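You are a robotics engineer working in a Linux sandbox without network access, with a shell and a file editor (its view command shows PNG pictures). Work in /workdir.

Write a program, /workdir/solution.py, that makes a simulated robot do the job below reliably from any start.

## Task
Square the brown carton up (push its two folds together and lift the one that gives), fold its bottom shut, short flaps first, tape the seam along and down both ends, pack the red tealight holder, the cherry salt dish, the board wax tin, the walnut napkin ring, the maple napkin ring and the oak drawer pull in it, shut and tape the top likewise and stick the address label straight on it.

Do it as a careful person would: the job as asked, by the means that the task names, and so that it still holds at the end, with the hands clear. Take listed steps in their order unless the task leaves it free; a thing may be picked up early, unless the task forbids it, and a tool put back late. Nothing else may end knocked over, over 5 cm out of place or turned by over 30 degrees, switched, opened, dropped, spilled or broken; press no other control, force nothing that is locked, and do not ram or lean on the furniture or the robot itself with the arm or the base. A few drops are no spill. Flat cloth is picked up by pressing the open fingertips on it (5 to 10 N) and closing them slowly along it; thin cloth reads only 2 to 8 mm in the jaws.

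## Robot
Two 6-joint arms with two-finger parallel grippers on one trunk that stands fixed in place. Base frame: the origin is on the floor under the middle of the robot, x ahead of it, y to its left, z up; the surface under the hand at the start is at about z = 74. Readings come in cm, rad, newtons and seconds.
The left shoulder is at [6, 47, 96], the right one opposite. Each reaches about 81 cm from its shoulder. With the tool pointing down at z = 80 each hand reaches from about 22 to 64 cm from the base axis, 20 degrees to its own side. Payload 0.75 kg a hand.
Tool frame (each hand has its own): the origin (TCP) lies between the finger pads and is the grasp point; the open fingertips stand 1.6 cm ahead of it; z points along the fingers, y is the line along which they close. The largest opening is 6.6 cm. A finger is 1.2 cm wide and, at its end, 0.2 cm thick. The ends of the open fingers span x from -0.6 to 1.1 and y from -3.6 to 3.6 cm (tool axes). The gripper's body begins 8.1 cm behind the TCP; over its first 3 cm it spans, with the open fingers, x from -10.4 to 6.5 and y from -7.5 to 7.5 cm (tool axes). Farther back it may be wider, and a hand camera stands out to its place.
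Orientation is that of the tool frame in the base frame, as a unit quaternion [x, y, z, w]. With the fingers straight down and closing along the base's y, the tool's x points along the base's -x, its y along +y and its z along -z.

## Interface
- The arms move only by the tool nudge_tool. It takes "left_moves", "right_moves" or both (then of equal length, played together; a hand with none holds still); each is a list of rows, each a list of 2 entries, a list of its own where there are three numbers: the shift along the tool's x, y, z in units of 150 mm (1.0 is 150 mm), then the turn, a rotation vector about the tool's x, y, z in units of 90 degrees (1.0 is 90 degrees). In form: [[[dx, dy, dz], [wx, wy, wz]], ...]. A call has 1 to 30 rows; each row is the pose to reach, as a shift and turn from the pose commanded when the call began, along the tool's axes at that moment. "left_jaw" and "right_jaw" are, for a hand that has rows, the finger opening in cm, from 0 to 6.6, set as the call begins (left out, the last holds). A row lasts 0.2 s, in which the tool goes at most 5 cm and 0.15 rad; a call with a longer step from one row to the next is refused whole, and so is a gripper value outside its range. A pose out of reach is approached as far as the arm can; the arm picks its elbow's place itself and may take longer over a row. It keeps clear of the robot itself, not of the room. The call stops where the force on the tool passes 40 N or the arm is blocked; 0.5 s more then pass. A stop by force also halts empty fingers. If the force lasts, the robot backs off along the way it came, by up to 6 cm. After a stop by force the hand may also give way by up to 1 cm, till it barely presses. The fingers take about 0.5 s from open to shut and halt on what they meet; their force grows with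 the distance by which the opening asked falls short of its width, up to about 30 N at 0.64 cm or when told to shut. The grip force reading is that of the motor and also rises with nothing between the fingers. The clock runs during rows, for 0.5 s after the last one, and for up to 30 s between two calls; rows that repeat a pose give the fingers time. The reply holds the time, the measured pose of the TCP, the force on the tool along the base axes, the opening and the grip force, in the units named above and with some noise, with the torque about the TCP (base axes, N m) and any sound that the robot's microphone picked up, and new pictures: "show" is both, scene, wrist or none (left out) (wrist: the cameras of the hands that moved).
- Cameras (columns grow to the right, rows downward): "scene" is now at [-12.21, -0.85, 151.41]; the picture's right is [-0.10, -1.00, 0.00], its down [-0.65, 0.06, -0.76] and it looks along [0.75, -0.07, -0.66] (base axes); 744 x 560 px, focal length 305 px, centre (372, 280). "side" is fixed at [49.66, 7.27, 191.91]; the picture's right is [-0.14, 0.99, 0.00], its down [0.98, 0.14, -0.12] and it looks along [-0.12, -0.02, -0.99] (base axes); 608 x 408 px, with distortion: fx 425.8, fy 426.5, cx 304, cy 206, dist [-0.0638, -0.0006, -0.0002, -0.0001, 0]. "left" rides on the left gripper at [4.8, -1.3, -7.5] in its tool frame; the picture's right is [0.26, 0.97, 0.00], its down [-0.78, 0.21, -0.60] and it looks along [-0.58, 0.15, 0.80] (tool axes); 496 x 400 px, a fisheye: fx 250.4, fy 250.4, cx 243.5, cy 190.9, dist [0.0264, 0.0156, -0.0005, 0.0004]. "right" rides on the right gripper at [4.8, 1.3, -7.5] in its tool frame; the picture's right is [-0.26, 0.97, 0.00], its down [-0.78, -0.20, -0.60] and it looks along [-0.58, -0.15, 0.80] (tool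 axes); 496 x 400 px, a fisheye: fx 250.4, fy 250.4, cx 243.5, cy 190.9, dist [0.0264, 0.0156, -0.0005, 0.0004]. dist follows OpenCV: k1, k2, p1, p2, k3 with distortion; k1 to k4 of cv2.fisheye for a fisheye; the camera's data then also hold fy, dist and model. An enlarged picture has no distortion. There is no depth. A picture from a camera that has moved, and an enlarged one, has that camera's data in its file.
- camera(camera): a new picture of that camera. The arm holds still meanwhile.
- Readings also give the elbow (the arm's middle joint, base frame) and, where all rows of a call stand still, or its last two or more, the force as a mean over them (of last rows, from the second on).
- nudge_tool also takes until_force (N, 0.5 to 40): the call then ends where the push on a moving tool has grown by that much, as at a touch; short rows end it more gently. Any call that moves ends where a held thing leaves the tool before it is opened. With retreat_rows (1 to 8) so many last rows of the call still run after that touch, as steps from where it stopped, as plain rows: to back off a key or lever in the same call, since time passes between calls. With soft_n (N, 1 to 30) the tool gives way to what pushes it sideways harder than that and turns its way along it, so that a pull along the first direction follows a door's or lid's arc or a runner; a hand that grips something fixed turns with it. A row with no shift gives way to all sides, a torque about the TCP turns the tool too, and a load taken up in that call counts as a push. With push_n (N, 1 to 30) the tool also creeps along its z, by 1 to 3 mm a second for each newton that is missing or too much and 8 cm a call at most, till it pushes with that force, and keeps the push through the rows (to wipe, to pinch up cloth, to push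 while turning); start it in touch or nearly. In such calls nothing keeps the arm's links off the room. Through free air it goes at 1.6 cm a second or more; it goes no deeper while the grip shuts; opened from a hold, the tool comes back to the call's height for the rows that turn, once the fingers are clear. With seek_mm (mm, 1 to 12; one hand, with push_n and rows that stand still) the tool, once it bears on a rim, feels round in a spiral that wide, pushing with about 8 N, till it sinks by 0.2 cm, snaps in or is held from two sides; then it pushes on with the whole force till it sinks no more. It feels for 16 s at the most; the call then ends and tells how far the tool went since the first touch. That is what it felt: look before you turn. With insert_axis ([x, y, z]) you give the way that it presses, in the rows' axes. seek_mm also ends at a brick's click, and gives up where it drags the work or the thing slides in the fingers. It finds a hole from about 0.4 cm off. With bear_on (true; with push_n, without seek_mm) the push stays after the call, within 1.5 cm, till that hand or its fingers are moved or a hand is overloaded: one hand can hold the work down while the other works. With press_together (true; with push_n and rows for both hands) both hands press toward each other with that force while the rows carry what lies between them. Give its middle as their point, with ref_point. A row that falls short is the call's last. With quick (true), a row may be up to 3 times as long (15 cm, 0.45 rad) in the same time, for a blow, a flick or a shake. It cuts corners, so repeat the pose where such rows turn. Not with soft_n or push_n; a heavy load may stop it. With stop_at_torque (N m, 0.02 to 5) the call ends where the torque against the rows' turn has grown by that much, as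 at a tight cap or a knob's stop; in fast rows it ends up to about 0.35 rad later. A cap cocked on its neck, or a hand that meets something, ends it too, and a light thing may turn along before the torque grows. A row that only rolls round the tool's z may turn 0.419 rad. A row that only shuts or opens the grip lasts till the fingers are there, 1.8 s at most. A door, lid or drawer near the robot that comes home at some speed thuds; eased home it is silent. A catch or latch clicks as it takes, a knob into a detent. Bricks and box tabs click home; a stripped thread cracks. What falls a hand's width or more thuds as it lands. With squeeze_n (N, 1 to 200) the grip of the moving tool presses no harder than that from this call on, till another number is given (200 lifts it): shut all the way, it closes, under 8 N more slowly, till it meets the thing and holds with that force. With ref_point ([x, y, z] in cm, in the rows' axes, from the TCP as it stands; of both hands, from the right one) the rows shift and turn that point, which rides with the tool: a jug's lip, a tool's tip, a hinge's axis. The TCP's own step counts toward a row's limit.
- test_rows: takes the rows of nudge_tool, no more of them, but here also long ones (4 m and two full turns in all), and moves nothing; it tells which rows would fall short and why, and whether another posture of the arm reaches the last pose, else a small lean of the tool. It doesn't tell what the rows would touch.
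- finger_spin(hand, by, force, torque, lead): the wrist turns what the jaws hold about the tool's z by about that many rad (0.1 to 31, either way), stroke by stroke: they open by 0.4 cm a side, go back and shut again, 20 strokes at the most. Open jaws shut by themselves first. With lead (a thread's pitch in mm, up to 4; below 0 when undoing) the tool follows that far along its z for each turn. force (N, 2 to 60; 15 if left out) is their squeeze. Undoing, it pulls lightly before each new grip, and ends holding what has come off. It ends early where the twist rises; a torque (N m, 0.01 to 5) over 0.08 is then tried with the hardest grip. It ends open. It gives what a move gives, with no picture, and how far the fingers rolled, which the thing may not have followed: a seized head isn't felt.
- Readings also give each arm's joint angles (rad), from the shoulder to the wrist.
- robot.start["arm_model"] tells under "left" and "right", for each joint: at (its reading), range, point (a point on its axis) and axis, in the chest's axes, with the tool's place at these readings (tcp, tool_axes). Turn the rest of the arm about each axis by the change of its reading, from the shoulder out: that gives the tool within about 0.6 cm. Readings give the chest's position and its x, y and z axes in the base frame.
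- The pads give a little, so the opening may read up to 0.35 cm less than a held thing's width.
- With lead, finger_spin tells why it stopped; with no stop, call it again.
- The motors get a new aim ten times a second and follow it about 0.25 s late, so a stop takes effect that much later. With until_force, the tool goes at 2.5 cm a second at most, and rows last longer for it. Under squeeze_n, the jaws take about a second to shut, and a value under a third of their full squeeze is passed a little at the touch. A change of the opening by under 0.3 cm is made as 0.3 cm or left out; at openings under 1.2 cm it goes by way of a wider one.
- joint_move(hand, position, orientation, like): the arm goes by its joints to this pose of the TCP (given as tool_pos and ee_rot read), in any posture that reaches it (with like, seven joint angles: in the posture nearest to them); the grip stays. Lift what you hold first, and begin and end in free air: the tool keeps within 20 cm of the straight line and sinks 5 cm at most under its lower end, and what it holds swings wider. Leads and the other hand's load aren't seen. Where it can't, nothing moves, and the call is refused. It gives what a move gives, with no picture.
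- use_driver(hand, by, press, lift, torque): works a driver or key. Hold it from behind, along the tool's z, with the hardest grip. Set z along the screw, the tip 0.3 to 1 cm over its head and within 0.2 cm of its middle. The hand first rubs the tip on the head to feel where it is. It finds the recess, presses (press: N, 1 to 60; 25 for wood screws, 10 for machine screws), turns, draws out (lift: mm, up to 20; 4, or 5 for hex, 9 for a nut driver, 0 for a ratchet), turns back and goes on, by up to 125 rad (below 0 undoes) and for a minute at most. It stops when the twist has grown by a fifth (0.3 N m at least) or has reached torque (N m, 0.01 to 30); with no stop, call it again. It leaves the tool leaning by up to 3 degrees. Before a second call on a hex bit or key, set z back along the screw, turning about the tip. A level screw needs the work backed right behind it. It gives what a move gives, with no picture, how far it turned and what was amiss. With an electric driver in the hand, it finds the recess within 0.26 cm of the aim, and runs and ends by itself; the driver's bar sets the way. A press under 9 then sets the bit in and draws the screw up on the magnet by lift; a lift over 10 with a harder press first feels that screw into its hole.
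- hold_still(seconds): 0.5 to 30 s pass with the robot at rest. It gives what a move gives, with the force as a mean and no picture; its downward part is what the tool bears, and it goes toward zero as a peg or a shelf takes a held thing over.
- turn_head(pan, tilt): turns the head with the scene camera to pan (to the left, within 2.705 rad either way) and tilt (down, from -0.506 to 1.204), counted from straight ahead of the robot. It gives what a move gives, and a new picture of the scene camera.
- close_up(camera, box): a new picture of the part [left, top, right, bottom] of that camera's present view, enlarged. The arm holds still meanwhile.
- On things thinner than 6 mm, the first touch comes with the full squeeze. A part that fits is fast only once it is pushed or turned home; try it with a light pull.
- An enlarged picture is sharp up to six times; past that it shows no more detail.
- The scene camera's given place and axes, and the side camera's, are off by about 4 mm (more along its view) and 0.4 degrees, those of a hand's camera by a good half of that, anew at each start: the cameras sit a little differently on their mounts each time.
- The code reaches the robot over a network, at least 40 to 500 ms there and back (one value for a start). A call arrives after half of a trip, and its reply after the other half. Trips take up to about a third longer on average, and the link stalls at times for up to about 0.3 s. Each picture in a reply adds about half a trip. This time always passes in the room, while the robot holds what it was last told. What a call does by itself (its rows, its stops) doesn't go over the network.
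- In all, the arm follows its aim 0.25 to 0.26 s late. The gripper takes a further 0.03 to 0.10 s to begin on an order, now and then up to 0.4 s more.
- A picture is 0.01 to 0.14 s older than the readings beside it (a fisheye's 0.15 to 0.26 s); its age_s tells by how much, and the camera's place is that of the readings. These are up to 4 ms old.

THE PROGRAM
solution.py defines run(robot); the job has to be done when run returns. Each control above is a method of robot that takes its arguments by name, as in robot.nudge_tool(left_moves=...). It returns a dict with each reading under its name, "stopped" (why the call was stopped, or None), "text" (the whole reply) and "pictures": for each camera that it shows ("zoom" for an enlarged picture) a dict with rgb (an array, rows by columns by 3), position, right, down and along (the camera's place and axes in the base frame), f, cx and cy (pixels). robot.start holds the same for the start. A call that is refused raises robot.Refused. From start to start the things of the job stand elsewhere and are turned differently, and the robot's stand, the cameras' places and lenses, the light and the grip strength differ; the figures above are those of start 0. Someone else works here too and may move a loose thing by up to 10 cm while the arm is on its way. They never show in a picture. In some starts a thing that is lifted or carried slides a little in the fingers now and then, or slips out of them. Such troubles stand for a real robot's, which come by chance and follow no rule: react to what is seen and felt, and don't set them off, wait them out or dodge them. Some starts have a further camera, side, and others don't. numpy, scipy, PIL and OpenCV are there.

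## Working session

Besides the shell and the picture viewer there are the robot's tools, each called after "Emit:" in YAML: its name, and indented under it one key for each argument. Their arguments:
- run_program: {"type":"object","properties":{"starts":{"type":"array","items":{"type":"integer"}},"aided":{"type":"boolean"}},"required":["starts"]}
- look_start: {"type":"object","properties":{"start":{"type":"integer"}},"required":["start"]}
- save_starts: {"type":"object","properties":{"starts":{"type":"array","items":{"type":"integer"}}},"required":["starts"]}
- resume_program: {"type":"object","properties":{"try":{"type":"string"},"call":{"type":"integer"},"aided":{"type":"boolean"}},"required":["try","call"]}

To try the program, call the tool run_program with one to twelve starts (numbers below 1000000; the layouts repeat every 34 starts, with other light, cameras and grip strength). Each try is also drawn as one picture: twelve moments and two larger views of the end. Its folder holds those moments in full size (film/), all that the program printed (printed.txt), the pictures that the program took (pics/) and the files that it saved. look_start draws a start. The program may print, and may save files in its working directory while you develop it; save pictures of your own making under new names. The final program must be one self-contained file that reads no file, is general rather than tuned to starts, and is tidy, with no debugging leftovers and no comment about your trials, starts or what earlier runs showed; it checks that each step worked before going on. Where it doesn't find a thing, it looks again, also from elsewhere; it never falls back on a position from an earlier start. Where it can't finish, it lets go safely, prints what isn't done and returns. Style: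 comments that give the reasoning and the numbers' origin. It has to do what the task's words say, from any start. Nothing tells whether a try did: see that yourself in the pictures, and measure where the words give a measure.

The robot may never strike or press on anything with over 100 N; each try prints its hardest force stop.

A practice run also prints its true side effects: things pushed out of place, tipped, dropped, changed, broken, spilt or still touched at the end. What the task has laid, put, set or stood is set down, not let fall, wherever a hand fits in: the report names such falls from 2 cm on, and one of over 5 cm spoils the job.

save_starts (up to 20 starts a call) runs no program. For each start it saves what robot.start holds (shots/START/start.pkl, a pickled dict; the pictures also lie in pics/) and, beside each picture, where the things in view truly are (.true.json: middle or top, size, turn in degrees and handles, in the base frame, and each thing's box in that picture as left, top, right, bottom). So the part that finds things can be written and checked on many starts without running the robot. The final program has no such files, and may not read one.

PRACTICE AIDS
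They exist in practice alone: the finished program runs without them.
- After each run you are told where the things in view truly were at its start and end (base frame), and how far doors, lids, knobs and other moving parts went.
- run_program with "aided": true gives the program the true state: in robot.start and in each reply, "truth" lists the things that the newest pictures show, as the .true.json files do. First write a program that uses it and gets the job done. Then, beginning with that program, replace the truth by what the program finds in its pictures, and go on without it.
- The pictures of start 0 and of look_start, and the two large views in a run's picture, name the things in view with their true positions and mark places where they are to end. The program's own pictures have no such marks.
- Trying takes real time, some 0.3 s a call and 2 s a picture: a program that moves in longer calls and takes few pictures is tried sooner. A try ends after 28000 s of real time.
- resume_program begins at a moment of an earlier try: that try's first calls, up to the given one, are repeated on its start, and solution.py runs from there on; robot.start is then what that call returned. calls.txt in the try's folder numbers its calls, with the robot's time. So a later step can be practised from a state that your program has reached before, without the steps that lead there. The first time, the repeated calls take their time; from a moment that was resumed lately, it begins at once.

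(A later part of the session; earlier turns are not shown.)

```bash
cd /workdir/dev/p; cat g_fold.py h_tape.py i_pack.py j_label.py k_job.py
```

```text
# ---------------------------------------------------------------------------------------------
# Folding the flaps at the carton's upper end
# ---------------------------------------------------------------------------------------------

def on_flap(angle, radius, force=0):
    """A fingertip on the outer face of a flap: (inward, up) from the crease, and the flap's push."""
    along = vec(np.sin(rad(angle)), np.cos(rad(angle)))
    out = vec(-along[1], along[0])
    return radius * along + CARD * out, force * out


def in_air(inward, up):
    return vec(inward, up), vec(0, 0)


class Folding(Step):
    """Opposite flaps are always pushed at once, since the carton is too light to stay put."""

    def at_short_flaps(self, spot, push, leans):
        """Left hand at the near flap, right hand at the far one, each leaning outward.

        They also lean to their own sides, from tips on the other side of the seam, so that their
        bodies pass between the long flaps.
        """
        carton, poses = self.carton, []
        for side, lean in zip((-1, 1), leans):
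            out, aside = side * carton.e, side * carton.n
            point = (carton.top + (LENGTH / 2 + CARD / 2 - spot[0]) * out + 2.5 * aside
                     + (spot[1] - 0.6) * Z)
            poses.append(tip_at(point, frame_zx(leaning((-aside, 15), (out, lean)), -aside),
                                push[1] * Z - push[0] * out))
        return poses

    def at_long_flaps(self, spot, push, lean):
        """Each hand at the long flap on its side, leaning outward, with its block outside."""
        carton, poses = self.carton, []
        for out, block_side in ((carton.n, carton.n), (-carton.n, 0.6 * carton.e - carton.n)):
            point = carton.top + (WIDTH / 2 + CARD / 2 - spot[0]) * out + (spot[1] - 0.2) * Z
            poses.append(tip_at(point, frame_zx(leaning((out, lean)), -block_side),
                                push[1] * Z - push[0] * out))
        return poses

    def aside(self, poses, by, up):
        return [(pose[0] + side * by * self.carton.n + up * Z, pose[1]) for pose, side in zip(poses, (1, -1))]

    def spread_long_flaps(self):
        """Bends the long flaps out and down, which makes room for the hand that packs."""
        self.reach(self.at_long_flaps(*in_air(-2, 16), 15), left_jaw=0, right_jaw=0)
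        self.hands([self.at_long_flaps(*in_air(2.5, up), 12) for up in (10.5, 6.3)], step=2)
        self.hands([self.at_long_flaps(*in_air(*spot), 10)
                    for spot in ((-2, 6.3), (-5, 4.5), (-6.5, 2), (-6.5, 0.3))], step=1)
        self.body.wait(3)
        self.hands([self.at_long_flaps(*in_air(*spot), 12) for spot in ((-5, 4), (-3, 9), (-6, 15))], step=2)
        self.bench.retire()
        self.bench.carton = self.carton.changed([4, 6], -45)
        self.bench.see_carton(shape=[4, 5, 6, 7])

    def fold_short_flaps(self):
        """A crease springs back by up to 60 degrees, so the flaps go well into the carton."""
        start = in_air(-2.8 + min(0, 6.3 * np.sin(rad(self.carton.flaps[SHORT].min()))), 6.3)
        poses = self.at_short_flaps(*start, (15, -8))
        self.reach(self.aside(poses, 16, 7), left_jaw=0, right_jaw=0)
        self.hands([self.aside(poses, 4, 2.5), poses], step=2.5)
        for angle, radius, force, leans in ((-3, 6.3, 0, (15, -8)), (10, 6.3, 8, (15, -3)),
                                            (35, 6.3, 7, (16, 5)), (65, 6.2, 7, (18, 12)),
                                            (90, 5.6, 7, (18, 14)), (115, 5, 6, (10, 9)),
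                                            (138, 4.6, 6, (3, 3)), (149, 4.4, 7, (0, 0))):
            self.hands([self.at_short_flaps(*on_flap(angle, radius, force), leans)], step=1)
            log_flaps(self, f'short {angle}')
        self.body.wait(4)
        self.hands([self.at_short_flaps(*in_air(*spot), leans) for spot, leans in (
            ((3.5, -1), (5, 3)), ((3, 5), (10, 3)), ((3, 9.5), (15, -8)))], step=1.5)
        self.hands([self.aside([arm.aim for arm in self.body.arms], by, up) for by, up in ((5, 2.5), (13, 6))])
        log_shot(self, 'short free', None, self.carton.panels(), 2)
        log_flaps(self, 'short free')

    def fold_long_flaps(self):
        first = min(self.carton.flaps[LONG].min(), 0)
        outside = on_flap(first, 6.5)[0] + vec(-3.2, 0)
        self.reach(self.at_long_flaps(*in_air(outside[0] - 1, 16), 32))
        self.hands([self.at_long_flaps(*in_air(*outside), 32)], step=2.5)
        for angle, force in ((first, 0), (first + 12, 4), (max(first + 30, 0), 7), (35, 8), (60, 8), (80, 8), (91, 10)):
            self.hands([self.at_long_flaps(*on_flap(angle, 6.4, force), 32)], step=1)
            log_flaps(self, f'long {angle:.0f}')
        self.body.wait(6)
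        self.hands([self.at_long_flaps(*in_air(*spot), 30) for spot in ((4.5, 4), (2, 8), (-4, 13))], step=2)

    def hold_shut(self):
        """The open left hand comes down astride the seam before the long flaps have sprung back far."""
        carton, body = self.carton, self.body
        R = frame_zy(-Z + 0.15 * carton.e, carton.n)
        spot = carton.top - 4 * carton.e
        self.bench.retire(self.right)
        self.fly(self.left, tip_at(spot + 9 * Z, R), left_jaw=6.6)
        log_flaps(self, 'above')
        body.go(self.left, [tip_at(spot + 4.5 * Z, R), tip_at(spot + 0.5 * Z, R, 6 * Z), tip_at(spot, R, 15 * Z)],
                step=1)
        log_shot(self, 'held', None, self.carton.panels(), 2); log_flaps(self, 'held'); log_hand(self, 'held', self.left)
        self.bench.carton = carton.changed([3, 4, 5, 6, 7], 90)

    def shut(self):
        self.fold_short_flaps()
        self.fold_long_flaps()
        self.hold_shut()


# ---------------------------------------------------------------------------------------------
# Taping
# ---------------------------------------------------------------------------------------------

def gun_axes(pitch, e):
    """The gun's own x, y and z when it stands over a line along e, its head down by the pitch."""
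    x = e * np.cos(rad(pitch)) - Z * np.sin(rad(pitch))
    y = e * np.sin(rad(pitch)) + Z * np.cos(rad(pitch))
    return np.column_stack([x, y, np.cross(x, y)])


class Taping(Step):
    # In the gun's frame (see make_gun): the roller's middle, the grip close behind the head, where
    # the weight twists it least, and the middle of the gun's 0.42 kg.
    ROLLER, GRIP, WEIGHT = vec(10.6, -6, 2.9), vec(-9.1, -2.6, 2.3), vec(-1.9, -1, 2.4)
    # Fingers across the handle, slanted toward the head so that the wrist can follow all pitches.
    HELD = frame_zy(vec(np.sin(rad(30)), 0, -np.cos(rad(30))), -Y)
    SAG = 0.6  # the gun's weight tilts it in the jaws, which takes the roller this far to the left
    GIVE = 0.095  # N m that the pads take for each degree that the gun twists between them
    HULL = np.concatenate([lathed((5.3, 0.5), (5.3, 5.3)), lathed((1.22, 0.3), (1.22, 5.4)) + level(ROLLER),
                           block((-7, -5.4, 0), (0.6, 2, 0)), block((10, -6.6, 0), (10.9, -5.4, 0))])

    def __init__(self, bench):
        super().__init__(bench)
        self.held, self.grip = self.HELD, self.GRIP
        self.way_up = []

    def holding(self, roller, axes, force=NONE):
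        """The hand's pose for a place of the roller, the gun's axes and a push on the roller."""
        lever = axes @ (self.ROLLER - self.grip)
        twist = np.cross(lever, force) @ axes[:, 2] / 100 / self.GIVE
        return roller - lever, turn(axes[:, 2], -twist) @ axes @ self.held, force

    def take_gun(self):
        """Lifted flat, the gun would swing in the jaws; so its head stays down till it stands."""
        body, right, gun = self.body, self.right, self.bench.gun
        seen = None
        while seen is None or np.abs(gun.place - seen).max() > 1.5:
            seen = gun.place
            self.fly(right, (gun.at(self.GRIP) + 14 * Z, about_z(rad(seen[2])) @ self.HELD), right_jaw=5)
            self.bench.spot(gun)
        lying, roller = about_z(rad(gun.place[2])), gun.at(self.ROLLER)
        pose = self.holding(roller, lying)
        body.go(right, [raised(pose, 8), raised(pose, 4.5)], step=1.5)
        log_shot(self, 'gun', right, gun.at(gun.solid), 3)
        body.go(right, pose, step=1.5)
        body.jaws(right, 0, rows=6, squeeze_n=200)
        log_hand(self, 'gun gripped', right)
        if body.opening(right) < 1.5:
            raise Trouble("the fingers missed the gun's handle")
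        right.load = [(-0.42 * 9.81 * Z, self.HELD.T @ (self.WEIGHT - self.GRIP))]
        right.push_at = self.HELD.T @ (self.ROLLER - self.GRIP)
        swing = spin_of(gun_axes(65, lying[:, 0]) @ lying.T)
        self.way_up = [pose]
        for share in np.linspace(0.1, 1, 10):
            axes = spin(swing * share) @ lying
            height = np.interp(share, [0, 0.2, 0.5, 1], [0, 0.6, 0.8, 8]) - ((self.HULL - self.ROLLER) @ axes[2]).min()
            self.way_up.append(self.holding(level(roller) + (TABLE + height) * Z, axes))
        body.go(right, self.way_up, step=1.5, twist=0.07)
        log_gun(self, 'stands')

    def return_gun(self):
        body, right = self.body, self.right
        body.go(right, [raised(self.way_up[-1], 6), self.way_up[-1]], step=2, twist=0.07)
        body.go(right, self.way_up[::-1], step=1.5, twist=0.07)
        right.load, right.push_at = [], TIP
        body.jaws(right, 5)
        self.rise(14, right)

    def inspect(self):
        carton = self.carton
        far = carton.top + LENGTH / 2 * carton.e - 3 * Z
        pose = far + 6 * carton.e - 3 * carton.n + 6 * Z, frame_zx(-0.9 * Z + 0.4 * carton.n, carton.e)
        self.fly(self.right, (pose[0] - 10 * carton.n + 4 * Z, pose[1]), right_jaw=6.6)
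        self.body.go(self.right, pose)
        log_shot(self, 'far leg', self.right, far, 6)
        self.body.shift(self.right, 4 * Z - 10 * carton.n)
        self.bench.retire(self.right)
        self.bench.see_carton()

    def roll(self, *spots, step=0.7, twist=0.05):
        """Takes the roller through spots: along the seam, up from the top, pitch, push along, push up."""
        carton = self.carton
        self.body.heard = []
        self.body.go(self.right, [
            self.holding(carton.top + along * carton.e - self.SAG * carton.n + up * Z, gun_axes(pitch, carton.e),
                         push_along * carton.e + push_up * Z)
            for along, up, pitch, push_along, push_up in spots], step=step, twist=twist)
        log_gun(self, str(spots[-1]))

    def hold_aside(self):
        """The left hand leaves the seam to the gun and presses near the long wall instead."""
        carton, body = self.carton, self.body
        p, R, _ = self.left.aim
        body.go(self.left, [(p + 1.5 * Z, R), (p + 5 * Z - carton.e + 2 * carton.n, R),
                            (p + 6 * Z + 10 * carton.n, R)], step=2)
        R = frame_zx(leaning((carton.n, 38)), -carton.n)
        spot = carton.top + 6.5 * carton.n
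        self.fly(self.left, tip_at(spot + 5 * Z + 2.5 * carton.n, R), left_jaw=0)
        body.go(self.left, [tip_at(spot + 1.5 * Z, R), tip_at(spot + 0.2 * Z, R, 18 * Z)], step=1)

    def lay_strip(self):
        """Up the far wall, along the seam and down the near wall, with the roller lifted at the edges."""
        carton, body = self.carton, self.body
        wall, top = LENGTH / 2 + CARD + 1.25, 1.35  # the roller's middle when it touches them
        body.go(self.right, [self.holding(carton.top + along * carton.e + aside * carton.n + 4 * Z,
                                          gun_axes(pitch, carton.e))
                             for along, aside, pitch in ((16, -16, 75), (17, 0, 85))], step=2.5, twist=0.06)
        log_shot(self, 'gun in hand', None, self.right.aim[0] + self.right.aim[1] @ self.right.push_at + 8 * Z, 14)
        self.roll((wall + 1.5, -2.6, 92, 0, 0), step=2)
        self.roll((wall, -2.6, 103, 0, 0))
        self.roll((wall, -2.6, 103, 7, 0))
        self.roll((wall, -1.3, 103, 7, 0))
        self.roll((wall, -1.3, 100, 0, 0), (wall + 0.5, 0.5, 97, 0, 0), (wall - 0.5, 2.6, 95, 0, 0), (8.3, 2.6, 90, 0, 0))
        self.roll((8.3, top, 90, 0, 8))
        self.roll((6.5, top, 88, 0, 8))
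        self.hold_aside()
        self.roll((0, top, 82, 0, 8))
        self.roll((-8.5, top, 72, 0, 8))
        self.roll((-8.5, top, 72, 0, 0), (-9, 2.6, 68, 0, 0), (-14, 2.3, 50, 0, 0))
        self.roll((-14, -1.3, 35, 0, 0), (-wall, -1.3, 35, 0, 0))
        self.roll((-wall, -1.3, 35, -6, 0))
        self.roll((-wall, -4.8, 35, -6, 0), step=0.4)
        # Drawn 10 cm away from where it last stuck, the tape parts at the blade.
        self.roll((-wall, -4.7, 35, 0, 0), (-wall - 2, -4, 45, 0, 0))
        self.roll((-16, 0, 65, 0, 0), (-16, 7, 75, 0, 0), step=2, twist=0.08)
        body.go(self.right, self.holding(carton.top - 12 * carton.e - 20 * carton.n + 8 * Z,
                                         gun_axes(70, carton.e)), step=2)
        log_gun(self, 'away')

    def run(self):
        """Tapes the flaps that the left hand holds shut."""
        self.take_gun()
        self.lay_strip()
        self.rise(3, self.left)
        self.body.shift(self.left, 11 * Z + 6 * self.carton.n)
        self.bench.retire(self.left)
        self.return_gun()
        self.inspect()


# ---------------------------------------------------------------------------------------------
# Packing
# ---------------------------------------------------------------------------------------------

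class Packing(Step):
    # Two rows of three, along and across the carton, in the order of make_goods: the wide wares
    # go into the row on the left hand's side.
    SLOTS = [(-6, 2.9), (0, 2.9), (6, 2.9), (-6, -2.9), (0, -2.9), (6, -2.9)]
    GRIP = 1.9  # height over a ware's foot at which the pads take it

    @staticmethod
    def hand_axes(e, along, roll, share=1.0):
        """Fingers that close across e. They lean away from the nearer end wall, and so does the block."""
        side, lean = (-1, 18) if along > 3 else (1, 18) if along < -3 else (1, -12)
        return turn(e, roll) @ turn(left_of(e), side * lean * share) @ frame_zx(-Z, -side * e)

    @staticmethod
    def gripping(point, R):
        return point - 0.7 * R[:, 2], R

    def grasp(self, ware, along, waiting):
        """The hand's axes at a ware: with room for both fingers, and little roll on to its slot."""
        point = ware.at((BOARD + self.GRIP) * Z)
        others = [thing for thing in waiting if thing is not ware]
        options = []
        for yaw in ware.place[2] + np.arange(0, 360, ware.period or 10):
            R = self.hand_axes(heading(yaw), along, 0)
            ease = min(self.left.ease(*raised(self.gripping(point, R), by)) for by in (0, 14))
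            fingers = self.gripping(point, R)[0] + hand_points(6.6)[:12] @ R.T
            fingers = np.concatenate([fingers, 2 * point - fingers + 2 * (fingers[:, 2:] - point[2]) * Z])
            room = min([thing.distance(fingers).min() for thing in others] + [1.2])
            options.append((room + min(ease, 15) / 3 - 0.003 * abs(wrap(yaw - self.carton.yaw)), yaw))
        return point, self.hand_axes(heading(max(options)[1]), along, 0)

    def pick(self, ware, along, waiting):
        """Tells whether the ware is in the hand and lifted."""
        body, left = self.body, self.left
        seen = None
        while seen is None or np.abs(ware.place - seen)[:2].max() > 1:
            seen = ware.place
            self.fly(left, raised(self.gripping(*self.grasp(ware, along, waiting)), 14), left_jaw=6.6)
            self.bench.spot(ware)
        pose = self.gripping(*self.grasp(ware, along, waiting))
        body.go(left, [raised(pose, 8), raised(pose, 3.7)], step=2.5)
        log_shot(self, 'ware ' + ware.name, left, ware.points(), 3)
        body.go(left, pose, step=1)
        body.jaws(left, 0, rows=6, squeeze_n=20)
        log_hand(self, ware.name, left)
        # The pads give, so the opening reads up to 0.35 cm less than the ware's width.
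        if abs(body.opening(left) + 0.2 - np.ptp(ware.solid[:, 0])) > 0.5:
            body.jaws(left, 6.6)
            body.go(left, raised(pose, 14), step=2)
            return False
        body.go(left, raised(pose, 18), step=3)
        return True

    def put(self, ware, along, across):
        body, left, carton = self.body, self.left, self.carton
        width, roll = body.opening(left), 18 * np.sign(across)  # the roll keeps the rail off the long wall
        R = self.hand_axes(carton.e, along, roll)
        slot = level(carton.centre + along * carton.e + across * carton.n)
        slot[2] = TABLE + CARD * (2 if along else 1.2) + self.GRIP + 0.45 * width * np.sin(rad(18)) + 0.1
        above = level(carton.centre + 0.6 * along * carton.e + 0.5 * across * carton.n) + (TABLE + 21.5) * Z
        above = self.gripping(above, self.hand_axes(carton.e, along, -8, 0.5))
        self.fly(left, above)
        pose = self.gripping(slot, R)
        body.go(left, [raised(pose, 9), raised(pose, 2)], step=2)
        body.go(left, pose, step=0.7)
        log_hand(self, 'in', left)
        body.jaws(left, min(6.6, width + 0.8))
        body.go(left, [raised(pose, 9), above], step=2)
        log_shot(self, 'packed ' + ware.name, left, slot, 6)
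        log_goods(self)

    def run(self):
        waiting = list(self.bench.goods)
        for ware, (along, across) in zip(self.bench.goods, self.SLOTS):
            if not any(self.pick(ware, along, waiting) for _ in range(4)):
                raise Trouble(f"the {ware.name} couldn't be picked up")
            self.put(ware, along, across)
            waiting.remove(ware)
        self.bench.retire(self.left)
        self.bench.see_carton(shape=[4, 5, 6, 7])


# ---------------------------------------------------------------------------------------------
# The label
# ---------------------------------------------------------------------------------------------

class Labelling(Step):
    NIP = vec(-3.6, 0, 7.5)  # 1.4 cm in from the end that overhangs the feeder's peel bar

    def __init__(self, bench):
        super().__init__(bench)
        self.slant = None  # of the fingers to the label's length

    def nipping(self, way, tilt):
        """One finger over the other, for a label that points along a way and is tilted down."""
        ahead = turn(Z, self.slant) @ way
        return turn(left_of(way), tilt) @ frame_zx(ahead, -left_of(ahead))

    def take(self):
        body, right, label = self.body, self.right, self.bench.label
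        self.bench.spot(label)
        # The slant keeps the wrist off the wall beside the feeder, and within reach at the carton.
        self.slant = min(-15, -wrap(label.place[2]))
        way, spot = heading(label.place[2]), label.at(self.NIP)
        R = self.nipping(way, 30)
        body.swing(right, tip_at(spot - 4 * way + 12 * Z, R), like=right.FLIPPED)
        body.go(right, [tip_at(spot - 4 * way + 2 * Z, R), tip_at(spot - 3 * way + 0.3 * Z, R)], step=2, right_jaw=2.6)
        log_shot(self, 'label near', None, label.points(), 3)
        body.go(right, tip_at(spot, R), step=1)
        body.jaws(right, 0, rows=6, squeeze_n=200)
        log_label(self, 'nipped')
        body.go(right, [tip_at(spot - back * way + up * Z, R)
                        for back, up in ((1, 0.5), (3, 1.5), (5.5, 4), (6.5, 9), (4, 14))], step=0.7)
        log_label(self, 'peeled')

    def stick(self):
        """Lays the label on the right long flap, free end first, and presses it on bit by bit."""
        body, left, right, carton = self.body, self.left, self.right, self.carton
        way, middle = -carton.e, carton.top - 4.1 * carton.n + 0.1 * Z
        R, pressing = self.nipping(way, 35), frame_zx(leaning((carton.n, 38)), -carton.n)

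        def press(along):
            spot = middle + along * way
            body.go(left, [tip_at(spot + 2 * Z, pressing), tip_at(spot + Z, pressing),
                           tip_at(spot, pressing, 8 * Z)], step=1)

        def release():
            body.go(left, (left.aim[0] + 2 * Z, pressing), step=1)

        beside = tip_at(middle - 1.5 * way + 16 * Z - 18 * carton.n, R)
        body.swing(right, beside, like=max(right.postures(*beside[:2]), key=lambda q: q[4]))
        body.go(right, tip_at(middle - 1.5 * way + 11 * Z, R), step=3, twist=0.1)
        log_shot(self, 'label above', None, body.tip(right) + 4 * way, 7)
        log_label(self, 'above')
        body.go(right, [tip_at(middle + along * way + up * Z, R) for along, up in (
            (-1.5, 7), (-1.8, 5.5), (-2.6, 3.5), (-3.3, 1.8), (-3.5, 1.2))], step=1)
        log_label(self, 'laid')
        self.fly(left, tip_at(middle + 3 * way + 7 * Z + 2 * carton.n, pressing), left_jaw=0)
        press(3.5)
        release()
        press(1)
        body.jaws(right, 0.8, rows=5)
        body.go(right, [tip_at(middle - 6 * way + 1.5 * Z, R), tip_at(middle - 7 * way + 6 * Z, R)], step=0.7)
        body.shift(right, 6 * Z - 8 * carton.n)
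        self.bench.retire(right)
        for along in (-1.5, -4):
            release()
            press(along)
        release()
        body.shift(left, 12 * Z + 12 * carton.n)
        self.bench.retire(left)
        log_shot(self, 'label stuck', None, middle, 10)
        log_label(self, 'stuck')

    def run(self):
        self.take()
        self.stick()


def steps(bench):
    turning, folding = Turning(bench), Folding(bench)
    return [('square', Squaring(bench).run), ('stand', turning.stand_on_top_flaps), ('shut1', folding.shut),
            ('tape1', Taping(bench).run), ('over', turning.turn_over), ('spread', folding.spread_long_flaps),
            ('pack', Packing(bench).run), ('shut2', folding.shut), ('tape2', Taping(bench).run),
            ('label', Labelling(bench).run)]
```

```bash
cd /workdir/dev/p; cat dev.py; cat mk; cat ../mock4.py
```

```text
# ================================ development only ================================
import pickle, glob, time, os
from PIL import Image
np.set_printoptions(precision=2, suppress=True, linewidth=200)
def log(*a):
    with open('log.txt', 'a') as f: print(*a, file=f)
class Dev:
    n = 0; seen = {}; truth = {}; body = None
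_call = Body.call
def call(self, control, **k):
    Dev.body = self
    r = _call(self, control, **k); Dev.n += 1
    if r.get('truth'): Dev.truth = {t['name']: t for t in r['truth']}; Dev.seen.update(Dev.truth)
    if r.get('stopped'): log(f'  [{Dev.n}] stopped:', r['stopped'][:160])
    for l in r['text'].splitlines():
        if 'out of reach' in l: log(f'  [{Dev.n}]', l[:200])
    if r.get('pictures'):
        with open('pics.pkl', 'ab') as f:
            pickle.dump(dict(n=Dev.n, reading={k: v for k, v in self.reading.items() if k not in ('pictures', 'text', 'truth', 'arm_model')}, truth=dict(Dev.seen), now=list(Dev.truth)), f)
    return r
Body.call = call
def st(tag='', hands='lr', tr=None):
    b = Dev.body; f = lambda v: ','.join(f'{x:.1f}' for x in v); o = f'[{Dev.n}] {tag}'
    for arm in b.arms:
        if arm.name[0] in hands: o += f' | {arm.name[0]} tip={f(b.tip(arm))} e={f(b.lag(arm))} F={",".join("%.0f" % x for x in b.reading[arm.name + "_force"])} w={b.opening(arm)}'
    log(o + (' | ' + trs(tr) if tr else ''))
def trs(keys='all'):
    o = []
    for n, t in Dev.truth.items():
        if n == 'brown carton': o.insert(0, f'C {t["centre"]} yaw {t["yaw"]:.0f} tilt {t["tilt"]}')
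        elif 'now' in t: o.append(''.join(w[0] for w in n[13:].replace(" flap", "").replace("bottom", "B").replace("top", "T").split()) + f'={t["now"]:.0f}')
    return ' '.join(sorted(x for x in o if keys == 'all' or x[0] == 'C' or x[:2] in keys.split()))
def save(job, tag):
    st0 = job.body.start; job.body.start = {k: v for k, v in st0.items() if k != 'arm_model'}
    rb = job.body.robot; rd = job.body.reading; job.body.robot = None; job.body.reading = {k: v for k, v in rd.items() if k not in ('pictures', 'arm_model')}
    def flat(o, memo={}): return o
    import copyreg, io
    class P(pickle.Pickler):
        def reducer_override(s, o):
            if type(o).__name__ in CLASSES and not isinstance(o, type): return (eval, (f"__import__('types').SimpleNamespace(cls_='{type(o).__name__}')",), o.__dict__)
            return NotImplemented
    with open(f'ck_{tag}.pkl', 'wb') as f: P(f).dump((job, Dev.n, Dev.seen))
    job.body.robot = rb; job.body.reading = rd; log(f'== {tag} at call {Dev.n}')
CLASSES = ('Body', 'Arm', 'Bench', 'Carton', 'Thing', 'FingerShot', 'View')
def revive(o, memo):
    if id(o) in memo: return memo[id(o)]
    if hasattr(o, 'cls_'):
        n = memo[id(o)] = object.__new__(globals()[o.cls_]); n.__dict__.update({k: revive(v, memo) for k, v in o.__dict__.items() if k != 'cls_'}); return n
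    if type(o) in (list, tuple): return type(o)(revive(v, memo) for v in o)
    if type(o) is dict: return {k: revive(v, memo) for k, v in o.items()}
    return o
def restore(robot, run, tag):
    """run: glob of run folders; the checkpoint whose truth is nearest to robot.start's is taken"""
    now = {t['name']: t for t in robot.start.get('truth') or []}; best = []
    for f in sorted(glob.glob(f'/workdir/runs/{run}*/ck_{tag}.pkl')):
        raw, n, seen = pickle.load(open(f, 'rb')); rd = raw.body.reading
        d = sum(np.abs(np.subtract(t['centre'], seen[k]['centre'])).sum() for k, t in now.items() if k in seen and 'centre' in t)
        d += sum(np.abs(np.subtract(rd[k], robot.start[k])).sum() for k in ('left_tool_pos', 'right_tool_pos') if k in robot.start)
        best.append((round(d, 1), -len(best), f, raw, n, seen))
    d, _, f, raw, Dev.n, Dev.seen = min(best, key=lambda b: b[:2]); log('restored', f, d)
    Dev.start = int(f.split('start')[-1].split('/')[0].split('_')[0])
    job = revive(raw, {}); job.body.robot = robot; Dev.body = job.body
    return job
_plan = Body.plan
def plan(self, ways, *a):
    rows = _plan(self, ways, *a); Dev.rows = [{arm.name: r[arm] for arm in r} for r in rows]; return rows
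Body.plan = plan
_move = Body.move
def move(self, *a, **k):
    try: _move(self, *a, **k)
    finally:
        with open('moves.pkl', 'ab') as f:
            pickle.dump(dict(n=Dev.n, rows=getattr(Dev, 'rows', None), hold=k.get('hold', 0), tag=getattr(Dev, 'tag', ''), zero={a.name: a.errors for a in self.arms}, load={a.name: a.load for a in self.arms},
                             reading={k: v for k, v in self.reading.items() if k not in ('pictures', 'text', 'truth', 'arm_model')}), f)
Body.move = move
def ctruth():
    t = Dev.seen['brown carton']; return vec(*t['centre'][:2], t['yaw'])
def log_seen(c):
    t = Dev.seen.get('brown carton', {}); log(f'  [{Dev.n}] seen', c.state[:4].round(1), c.state[4:8].round(), f'fit {c.fit:.2f}', trs())
def log_fold(job, tag):
    l, r = job.corners(); t = Dev.seen['brown carton']
    log(f'  [{Dev.n}] {tag}: h {l[2]-74:.2f},{r[2]-74:.2f} span {np.linalg.norm(r-l):.2f}', f"lw {Dev.seen['brown carton left wall']['now']:.0f}/{t['tilt']:.0f} yaw {t['yaw']:.0f}")

def cpose():
    """true carton: tube middle, e, n (standing only)"""
    c = Dev.seen['brown carton']; a = rad(c['yaw']); u = vec(np.cos(a), np.sin(a), 0); e = u if u[0] > 0 else -u
    b = Dev.truth.get('brown carton back wall')
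    if b is not None and 'brown carton' in Dev.truth: m = (vec(*c['centre']) + vec(*b['centre'])) / 2
    else: m = vec(*c['centre']) + 8.17 * left_of(u) * (1 if c['centre'][2] > 83 else -1)
    return m, e, left_of(e)
def cstr():
    m, e, n = cpose(); return f'C {m[0]:.1f},{m[1]:.1f},{m[2]-74:.1f} y{azimuth(e):.0f} t{Dev.seen["brown carton"]["tilt"]:.0f} w{Dev.seen["brown carton left wall"]["now"]:.0f}'
def fstr(end=None):
    if end is None: end = 'bottom' if Dev.seen['brown carton']['centre'][2] > 83 else 'top'
    return end[0] + ' ' + ' '.join(f'{w[0]}{Dev.truth.get(f"brown carton {w} {end} flap", {}).get("now", np.nan):.0f}' for w in ('left', 'right', 'front', 'back'))
def f1(v): return ','.join(f'{x:.1f}' for x in v)
def log_hand(step, tag, *arms):
    b = step.body
    log(f'  [{Dev.n}] {tag}:', *[f'{a.name[0]} lag {f1(b.lag(a))} w {b.opening(a)} |' for a in arms], cstr())
def log_flaps(step, tag):
    b = step.body; log(f'  [{Dev.n}] {tag}:', fstr(), '| lag', *[f1(b.lag(a)) for a in b.arms], cstr())
def log_gun(step, tag):
    b = step.body; g = Dev.seen['red tape gun']; C = vec(*g['centre']); H = vec(*g['handles'][0]); u = unit(C - H)
    p, R = b.pose(b.right); w = unit(np.cross(u, R[:, 1])); a = turn(w, 10.25) @ u; r = C + 14 * a + 5.1 * np.cross(w, a)
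    m, e, n = cpose(); top = m + 5.2 * Z; d = r - top; v = p + R @ b.right.push_at - top
    log(f'  [{Dev.n}] {tag}: roller {d@e:.1f},{d@n:.1f},{d[2]:.1f} rigid {v@e:.1f},{v@n:.1f},{v[2]:.1f} p{deg(np.arctan2(-a[2], a@e)):.0f} lean {deg(np.arcsin(a@n)):.0f} lag {f1(b.lag(b.right))} w {b.opening(b.right)}', ','.join(b.heard), fstr()[-7:], cstr()[:-7])
def log_goods(step):
    m, e, n = cpose()
    log('    ', *[f"{k.split()[-2][:4]}({d@e:.1f},{d@n:.1f},{t['foot_top_z'][0]-74:.1f})t{t['tilt']:.0f}" for w in step.bench.goods for k in [w.name] if k in Dev.seen for t in [Dev.seen[k]] for d in [vec(*t['centre']) - m] if np.linalg.norm(d) < 13], cstr())
def log_label(step, tag):
    t = Dev.seen['address label']; m, e, n = cpose(); d = vec(*t['centre']) - m - 5.2 * Z; b = step.body
    log(f'  [{Dev.n}] {tag}: label {d@e:.1f},{d@n:.1f},{d[2]:.1f} yaw {wrap(t["yaw"]-azimuth(e)-90,180):.0f} tilt {t["tilt"]} lag {f1(b.lag(b.right))} w {b.opening(b.right)}', cstr())
def log_seen(c):
    log(f'  [{Dev.n}] seen', f1(c.state[:4]), c.state[4:8].round().astype(int), f'fit {c.fit:.2f} |', cstr(), fstr())
def drive(robot, first=None, last=None, run='*'):
    """runs the steps from `first` (restored from the checkpoint before it) to `last`"""
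    import traceback
    try:
        if first is None:
            bench = Bench(Body(robot)); Dev.body = bench.body
            bench.anchor(); bench.face_table(); bench.calibrate(); bench.survey()
            d = dict(front=float(bench.front), back=float(bench.back), **{t.name: [round(float(v), 2) for v in t.place] for t in [bench.gun, bench.board, bench.label] + bench.goods})
            open('places.txt', 'w').write(repr(d)); save(bench, 'seen'); todo = steps(bench)
        else:
            names = ['seen'] + [n for n, _ in steps(Bench(Body.__new__(Body).blank()))]
            i = names.index(first); bench = restore(robot, run, names[i - 1]); todo = steps(bench)[i - 1:]
        if last == 'seen': return bench
        for name, f in todo:
            Dev.tag = name; f(); save(bench, name)
            if name == last: break
        return bench
    except Trouble as t:
        log('TROUBLE', f'[{Dev.n}]', t, [f.name for f in traceback.extract_tb(t.__traceback__)][1:5]); st('x'); log(cstr(), fstr())
    except Exception: log(traceback.format_exc())
def blank(self): self.arms = (None, None); return self
Body.blank = blank

def log_shot(step, tag, arm, points, margin):
    v = step.bench.view(points, margin) if arm is None else step.bench.hand_view(arm, points, margin)
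    with open('views.pkl', 'ab') as f:
        pickle.dump(dict(n=Dev.n, tag=tag, step=Dev.tag, rgb=v.rgb.astype(np.uint8), position=v.position, right=v.axes[0], down=v.axes[1], along=v.axes[2], f=v.f, cx=v.centre[0], cy=v.centre[1], truth=dict(Dev.seen),
                         carton=(step.carton.state, step.carton.height), places={t.name: t.place for t in step.bench.goods + [step.bench.gun, step.bench.label]}, poses=[step.body.pose(a) for a in step.body.arms]), f)
def _safe(f):
    def g(*a, **k):
        try: return f(*a, **k)
        except Exception as x: log('  logfail', f.__name__, repr(x)); return ''
    return g
for _n in [n for n in globals() if n.startswith('log_') or n in ('cstr', 'fstr', 'st')]: globals()[_n] = _safe(globals()[_n])
#!/bin/bash
cd /workdir/dev/p; cat "$@" > /workdir/solution.py; date
"""kinematic dry run of the whole job: python3 mock4.py [layouts] ; W=x,y,yaw env forces the work place"""
from u2 import *
import traceback,re; from lay2 import allthings
FILES=sorted(f for f in os.listdir('/workdir/dev/p') if f[1]=='_' and f.endswith('.py'))
g=lib(*FILES); globals().update(g)
for k in set(re.findall(r'\b(log\w*)\(',''.join(open('/workdir/dev/p/'+f).read() for f in FILES)))-{'log1p'}: g[k]=lambda *a,**k:''
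SKIP=('hands','reach','rise','fly','run','roll','go','move','plan','shift','jaws','<listcomp>','<genexpr>','press','release','arc','posture','swing')
def where(st): return [f.name for f in st if f.filename=='<string>' and f.name not in SKIP][-1:]
class MB(Body):
    def __init__(s):
        s.left,s.right=s.arms=Arm('left',1),Arm('right',-1); s.heard=[]; s.held=5; s.rec=[]; s.tag=''; s.w={'left':6.6,'right':6.6}; s.calls=0
        for a in s.arms: a.q=a.posture(*park(a),like=a.NATURAL); a.aim=park(a)+(NONE,); a.sent=a.chain(a.q)[:2]
    def call(s,c,**k): s.calls+=1; return dict(stopped=None,text='')
    def joints(s,a): return a.q,NONE
    def angles(s,a): return a.q
    def opening(s,a): return max(s.w[a.name],{"tape1":2.17,"tape2":2.17,"pack":s.held}.get(s.tag,0))
    def move(s,*a,**k):
        for h in s.w: s.w[h]=k.get(h+'_jaw',s.w[h])
        return Body.move(s,*a,**k)
    def swing(s,arm,*a,**k):
        q0=arm.q; Body.swing(s,arm,*a,**k); tag=s.tag+'.sw_'+''.join(where(traceback.extract_stack())); p0,p1=arm.true_pose(q0)[0],arm.aim[0]; dev=0; low=0
        for t in np.linspace(0,1,15):
            q=q0+(arm.q-q0)*t; P=arm.true_pose(q); u=unit(p1-p0+1e-6); d=P[0]-p0; dev=max(dev,np.linalg.norm(d-u*np.clip(d@u,0,np.linalg.norm(p1-p0)))); low=max(low,min(p0[2],p1[2])-P[0][2])
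            qq=q.copy(); qq[4]=max(abs(q[4]),.3)*np.sign(q[4]+1e-9)
            s.rec.append((tag,{a:((P+(NONE,),qq) if a is arm else (a.aim,a.q))+(s.w[a.name],0) for a in s.arms},[arm],s.bench.carton,s.gone[:]))
        s.swings=getattr(s,'swings',[])+[(tag,round(dev),round(low))]
    def plan(s,ways,*a):
        rows=Body.plan(s,ways,*a); tag=s.tag+'.'+''.join(where(traceback.extract_stack()))
        for r in rows: s.rec.append((tag,{a:(r[a][1:3] if a in r else (a.aim,a.q))+(s.w[a.name],a.torques(r[a][2])[0][1]*(r[a][3][1]<0) if a in r and a.load else 0) for a in s.arms},list(r),s.bench.carton,s.gone[:]))
        return rows
def fake(n):
    T=allthings(n); B=Bench(MB()); B.body.bench=B; B.body.gone=[]; B.front=28 if n in (1,5,8,9) or n>11 else 23.5; B.back=68
    pl=lambda k,off=vec(0,0,0),d=0:np.r_[(vec(*T[k]['centre'])+about_z(rad(T[k]['yaw']))@off)[:2],T[k]['yaw']+d]
    for w in B.goods: w.place=pl(w.name) if w.name in T else vec(99,99,0)
    B.board.place=pl('order board') if 'order board' in T else np.r_[np.mean([w.place[:2] for w in B.goods if w.place[0]<99],axis=0),T['red tealight holder']['yaw']+90]
    B.label.place=pl('address label',d=90); B.gun.place=pl('red tape gun',vec(3.5,.9,0)) if 'red tape gun' in T else vec(B.label.place[0]-6,B.label.place[1]+20,0)
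    if os.path.exists(f'/workdir/dev/fronts/{n}'):
        d=eval(open(f'/workdir/dev/fronts/{n}').read()); B.front,B.back=d['front'],d['back']
        for t in [B.gun,B.board,B.label]+B.goods: t.place=vec(*d[t.name])
    B.carton=Carton(list(pl('brown carton',8*X))+FLAT); B.see_carton=B.spot=lambda *a,**k:None
    return B
Squaring.feel_table=lambda s:(s.reach(s.fold_poses(s.carton,(.6,1.8),10),left_jaw=0,right_jaw=0),s.hands([s.fold_poses(s.carton,(.6,1.8),.3)]),1)
Squaring.squeeze=lambda s,h:(s.hands([s.fold_poses(s.carton,(0,0),.3)]),1)
_pick=Packing.pick
def pick(s,ware,*a): s.body.held=np.ptp(ware.solid[:,0]); s.body.gone.append(ware); return _pick(s,ware,*a)
Packing.pick=pick
def panel_gap(c,P):
    q=c.panels(); a,b=q[:,1]-q[:,0],q[:,3]-q[:,0]; d=P[:,None]-q[:,0]
    s=np.clip((d*a).sum(-1)/(a*a).sum(-1),0,1); t=np.clip((d*b).sum(-1)/(b*b).sum(-1),0,1)
    return np.linalg.norm(d-s[...,None]*a-t[...,None]*b,axis=-1).min()-0.17
def report(B,lim=dict(room=0.7,hands=1.4,lim=3,q5=8,deck=1.0,table=1.0,wall=2,tau=-0.2,box=1.5)):
    out={}
    for tag,row,moved,c,gone in B.body.rec:
        P={}
        for a,((p,R,F),q,w,tau) in row.items():
            el,wr=a.chain(q)[2:4]; P[a]=np.r_[p+hand_points(w)@R.T,[el+(wr-el)*t-3*Z for t in np.linspace(0,1,8)]]
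            o=out.setdefault(tag,{k:99 for k in lim})
            if a in moved:
                skip=gone+([B.gun] if tag[:4]=='tape' else [])+([B.label] if tag=='label.take' else [])
                new=dict(room=min([t.distance(P[a]).min() for t in [B.gun,B.label]+B.goods if t not in skip]+[(B.back-P[a][:,0]+99*(P[a][:,1]>25)+99*(P[a][:,1]<-30)).min()]),
                    deck=np.maximum(P[a][:,0]-18,P[a][:,2]-83).min(),table=P[a][16:,2].min()-74,lim=deg(np.minimum(q-a.LOW,a.HIGH-q)).min(),q5=deg(abs(q[4])),wall=P[a][:,1].min()+65,tau=11-tau,
                    box=panel_gap(c,P[a]) if ('retire' in tag or 'sw_' in tag) and tag[:5] not in('squar','stand') else 99)
                for k in new: o[k]=min(o[k],new[k])
        a,b=P.values(); o['hands']=min(o['hands'],np.linalg.norm(a[:,None]-b,axis=2).min())
    return '; '.join(t[:14]+' '+' '.join(f'{k}={v:.1f}' for k,v in o.items() if v<lim[k]) for t,o in out.items() if any(v<lim[k] for k,v in o.items()))
def dry(n,W=None,only=None):
    B=fake(n); e=''; Ws=[]
    wp=Turning.free_place
    def place(s,*u,**k): Ws.append(list(W) if W else wp(s,*u,**k)); return Ws[-1]
    Turning.free_place=place
    for tag,f in steps(B):
        B.body.tag=tag
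        try: f()
        except Trouble as t:
            e+=f' !{tag}.{"".join(where(traceback.extract_tb(t.__traceback__)))}: {t}'
            for a in B.body.arms: a.q=a.posture(*park(a),like=a.NATURAL); a.aim=park(a)+(NONE,); a.sent=a.chain(a.q)[:2]; a.load=[]
            if tag in('square','stand','over'): break
    Turning.free_place=wp
    return f'{n} {np.array(Ws).ravel().round().astype(int).tolist()} {report(B)}{e}'.replace('. ',' ')
if __name__=='__main__':
    from multiprocessing import Pool
    with Pool(2) as p:
        for r in p.imap(dry,[int(a) for a in sys.argv[1:]] or range(34)): print(r)
```

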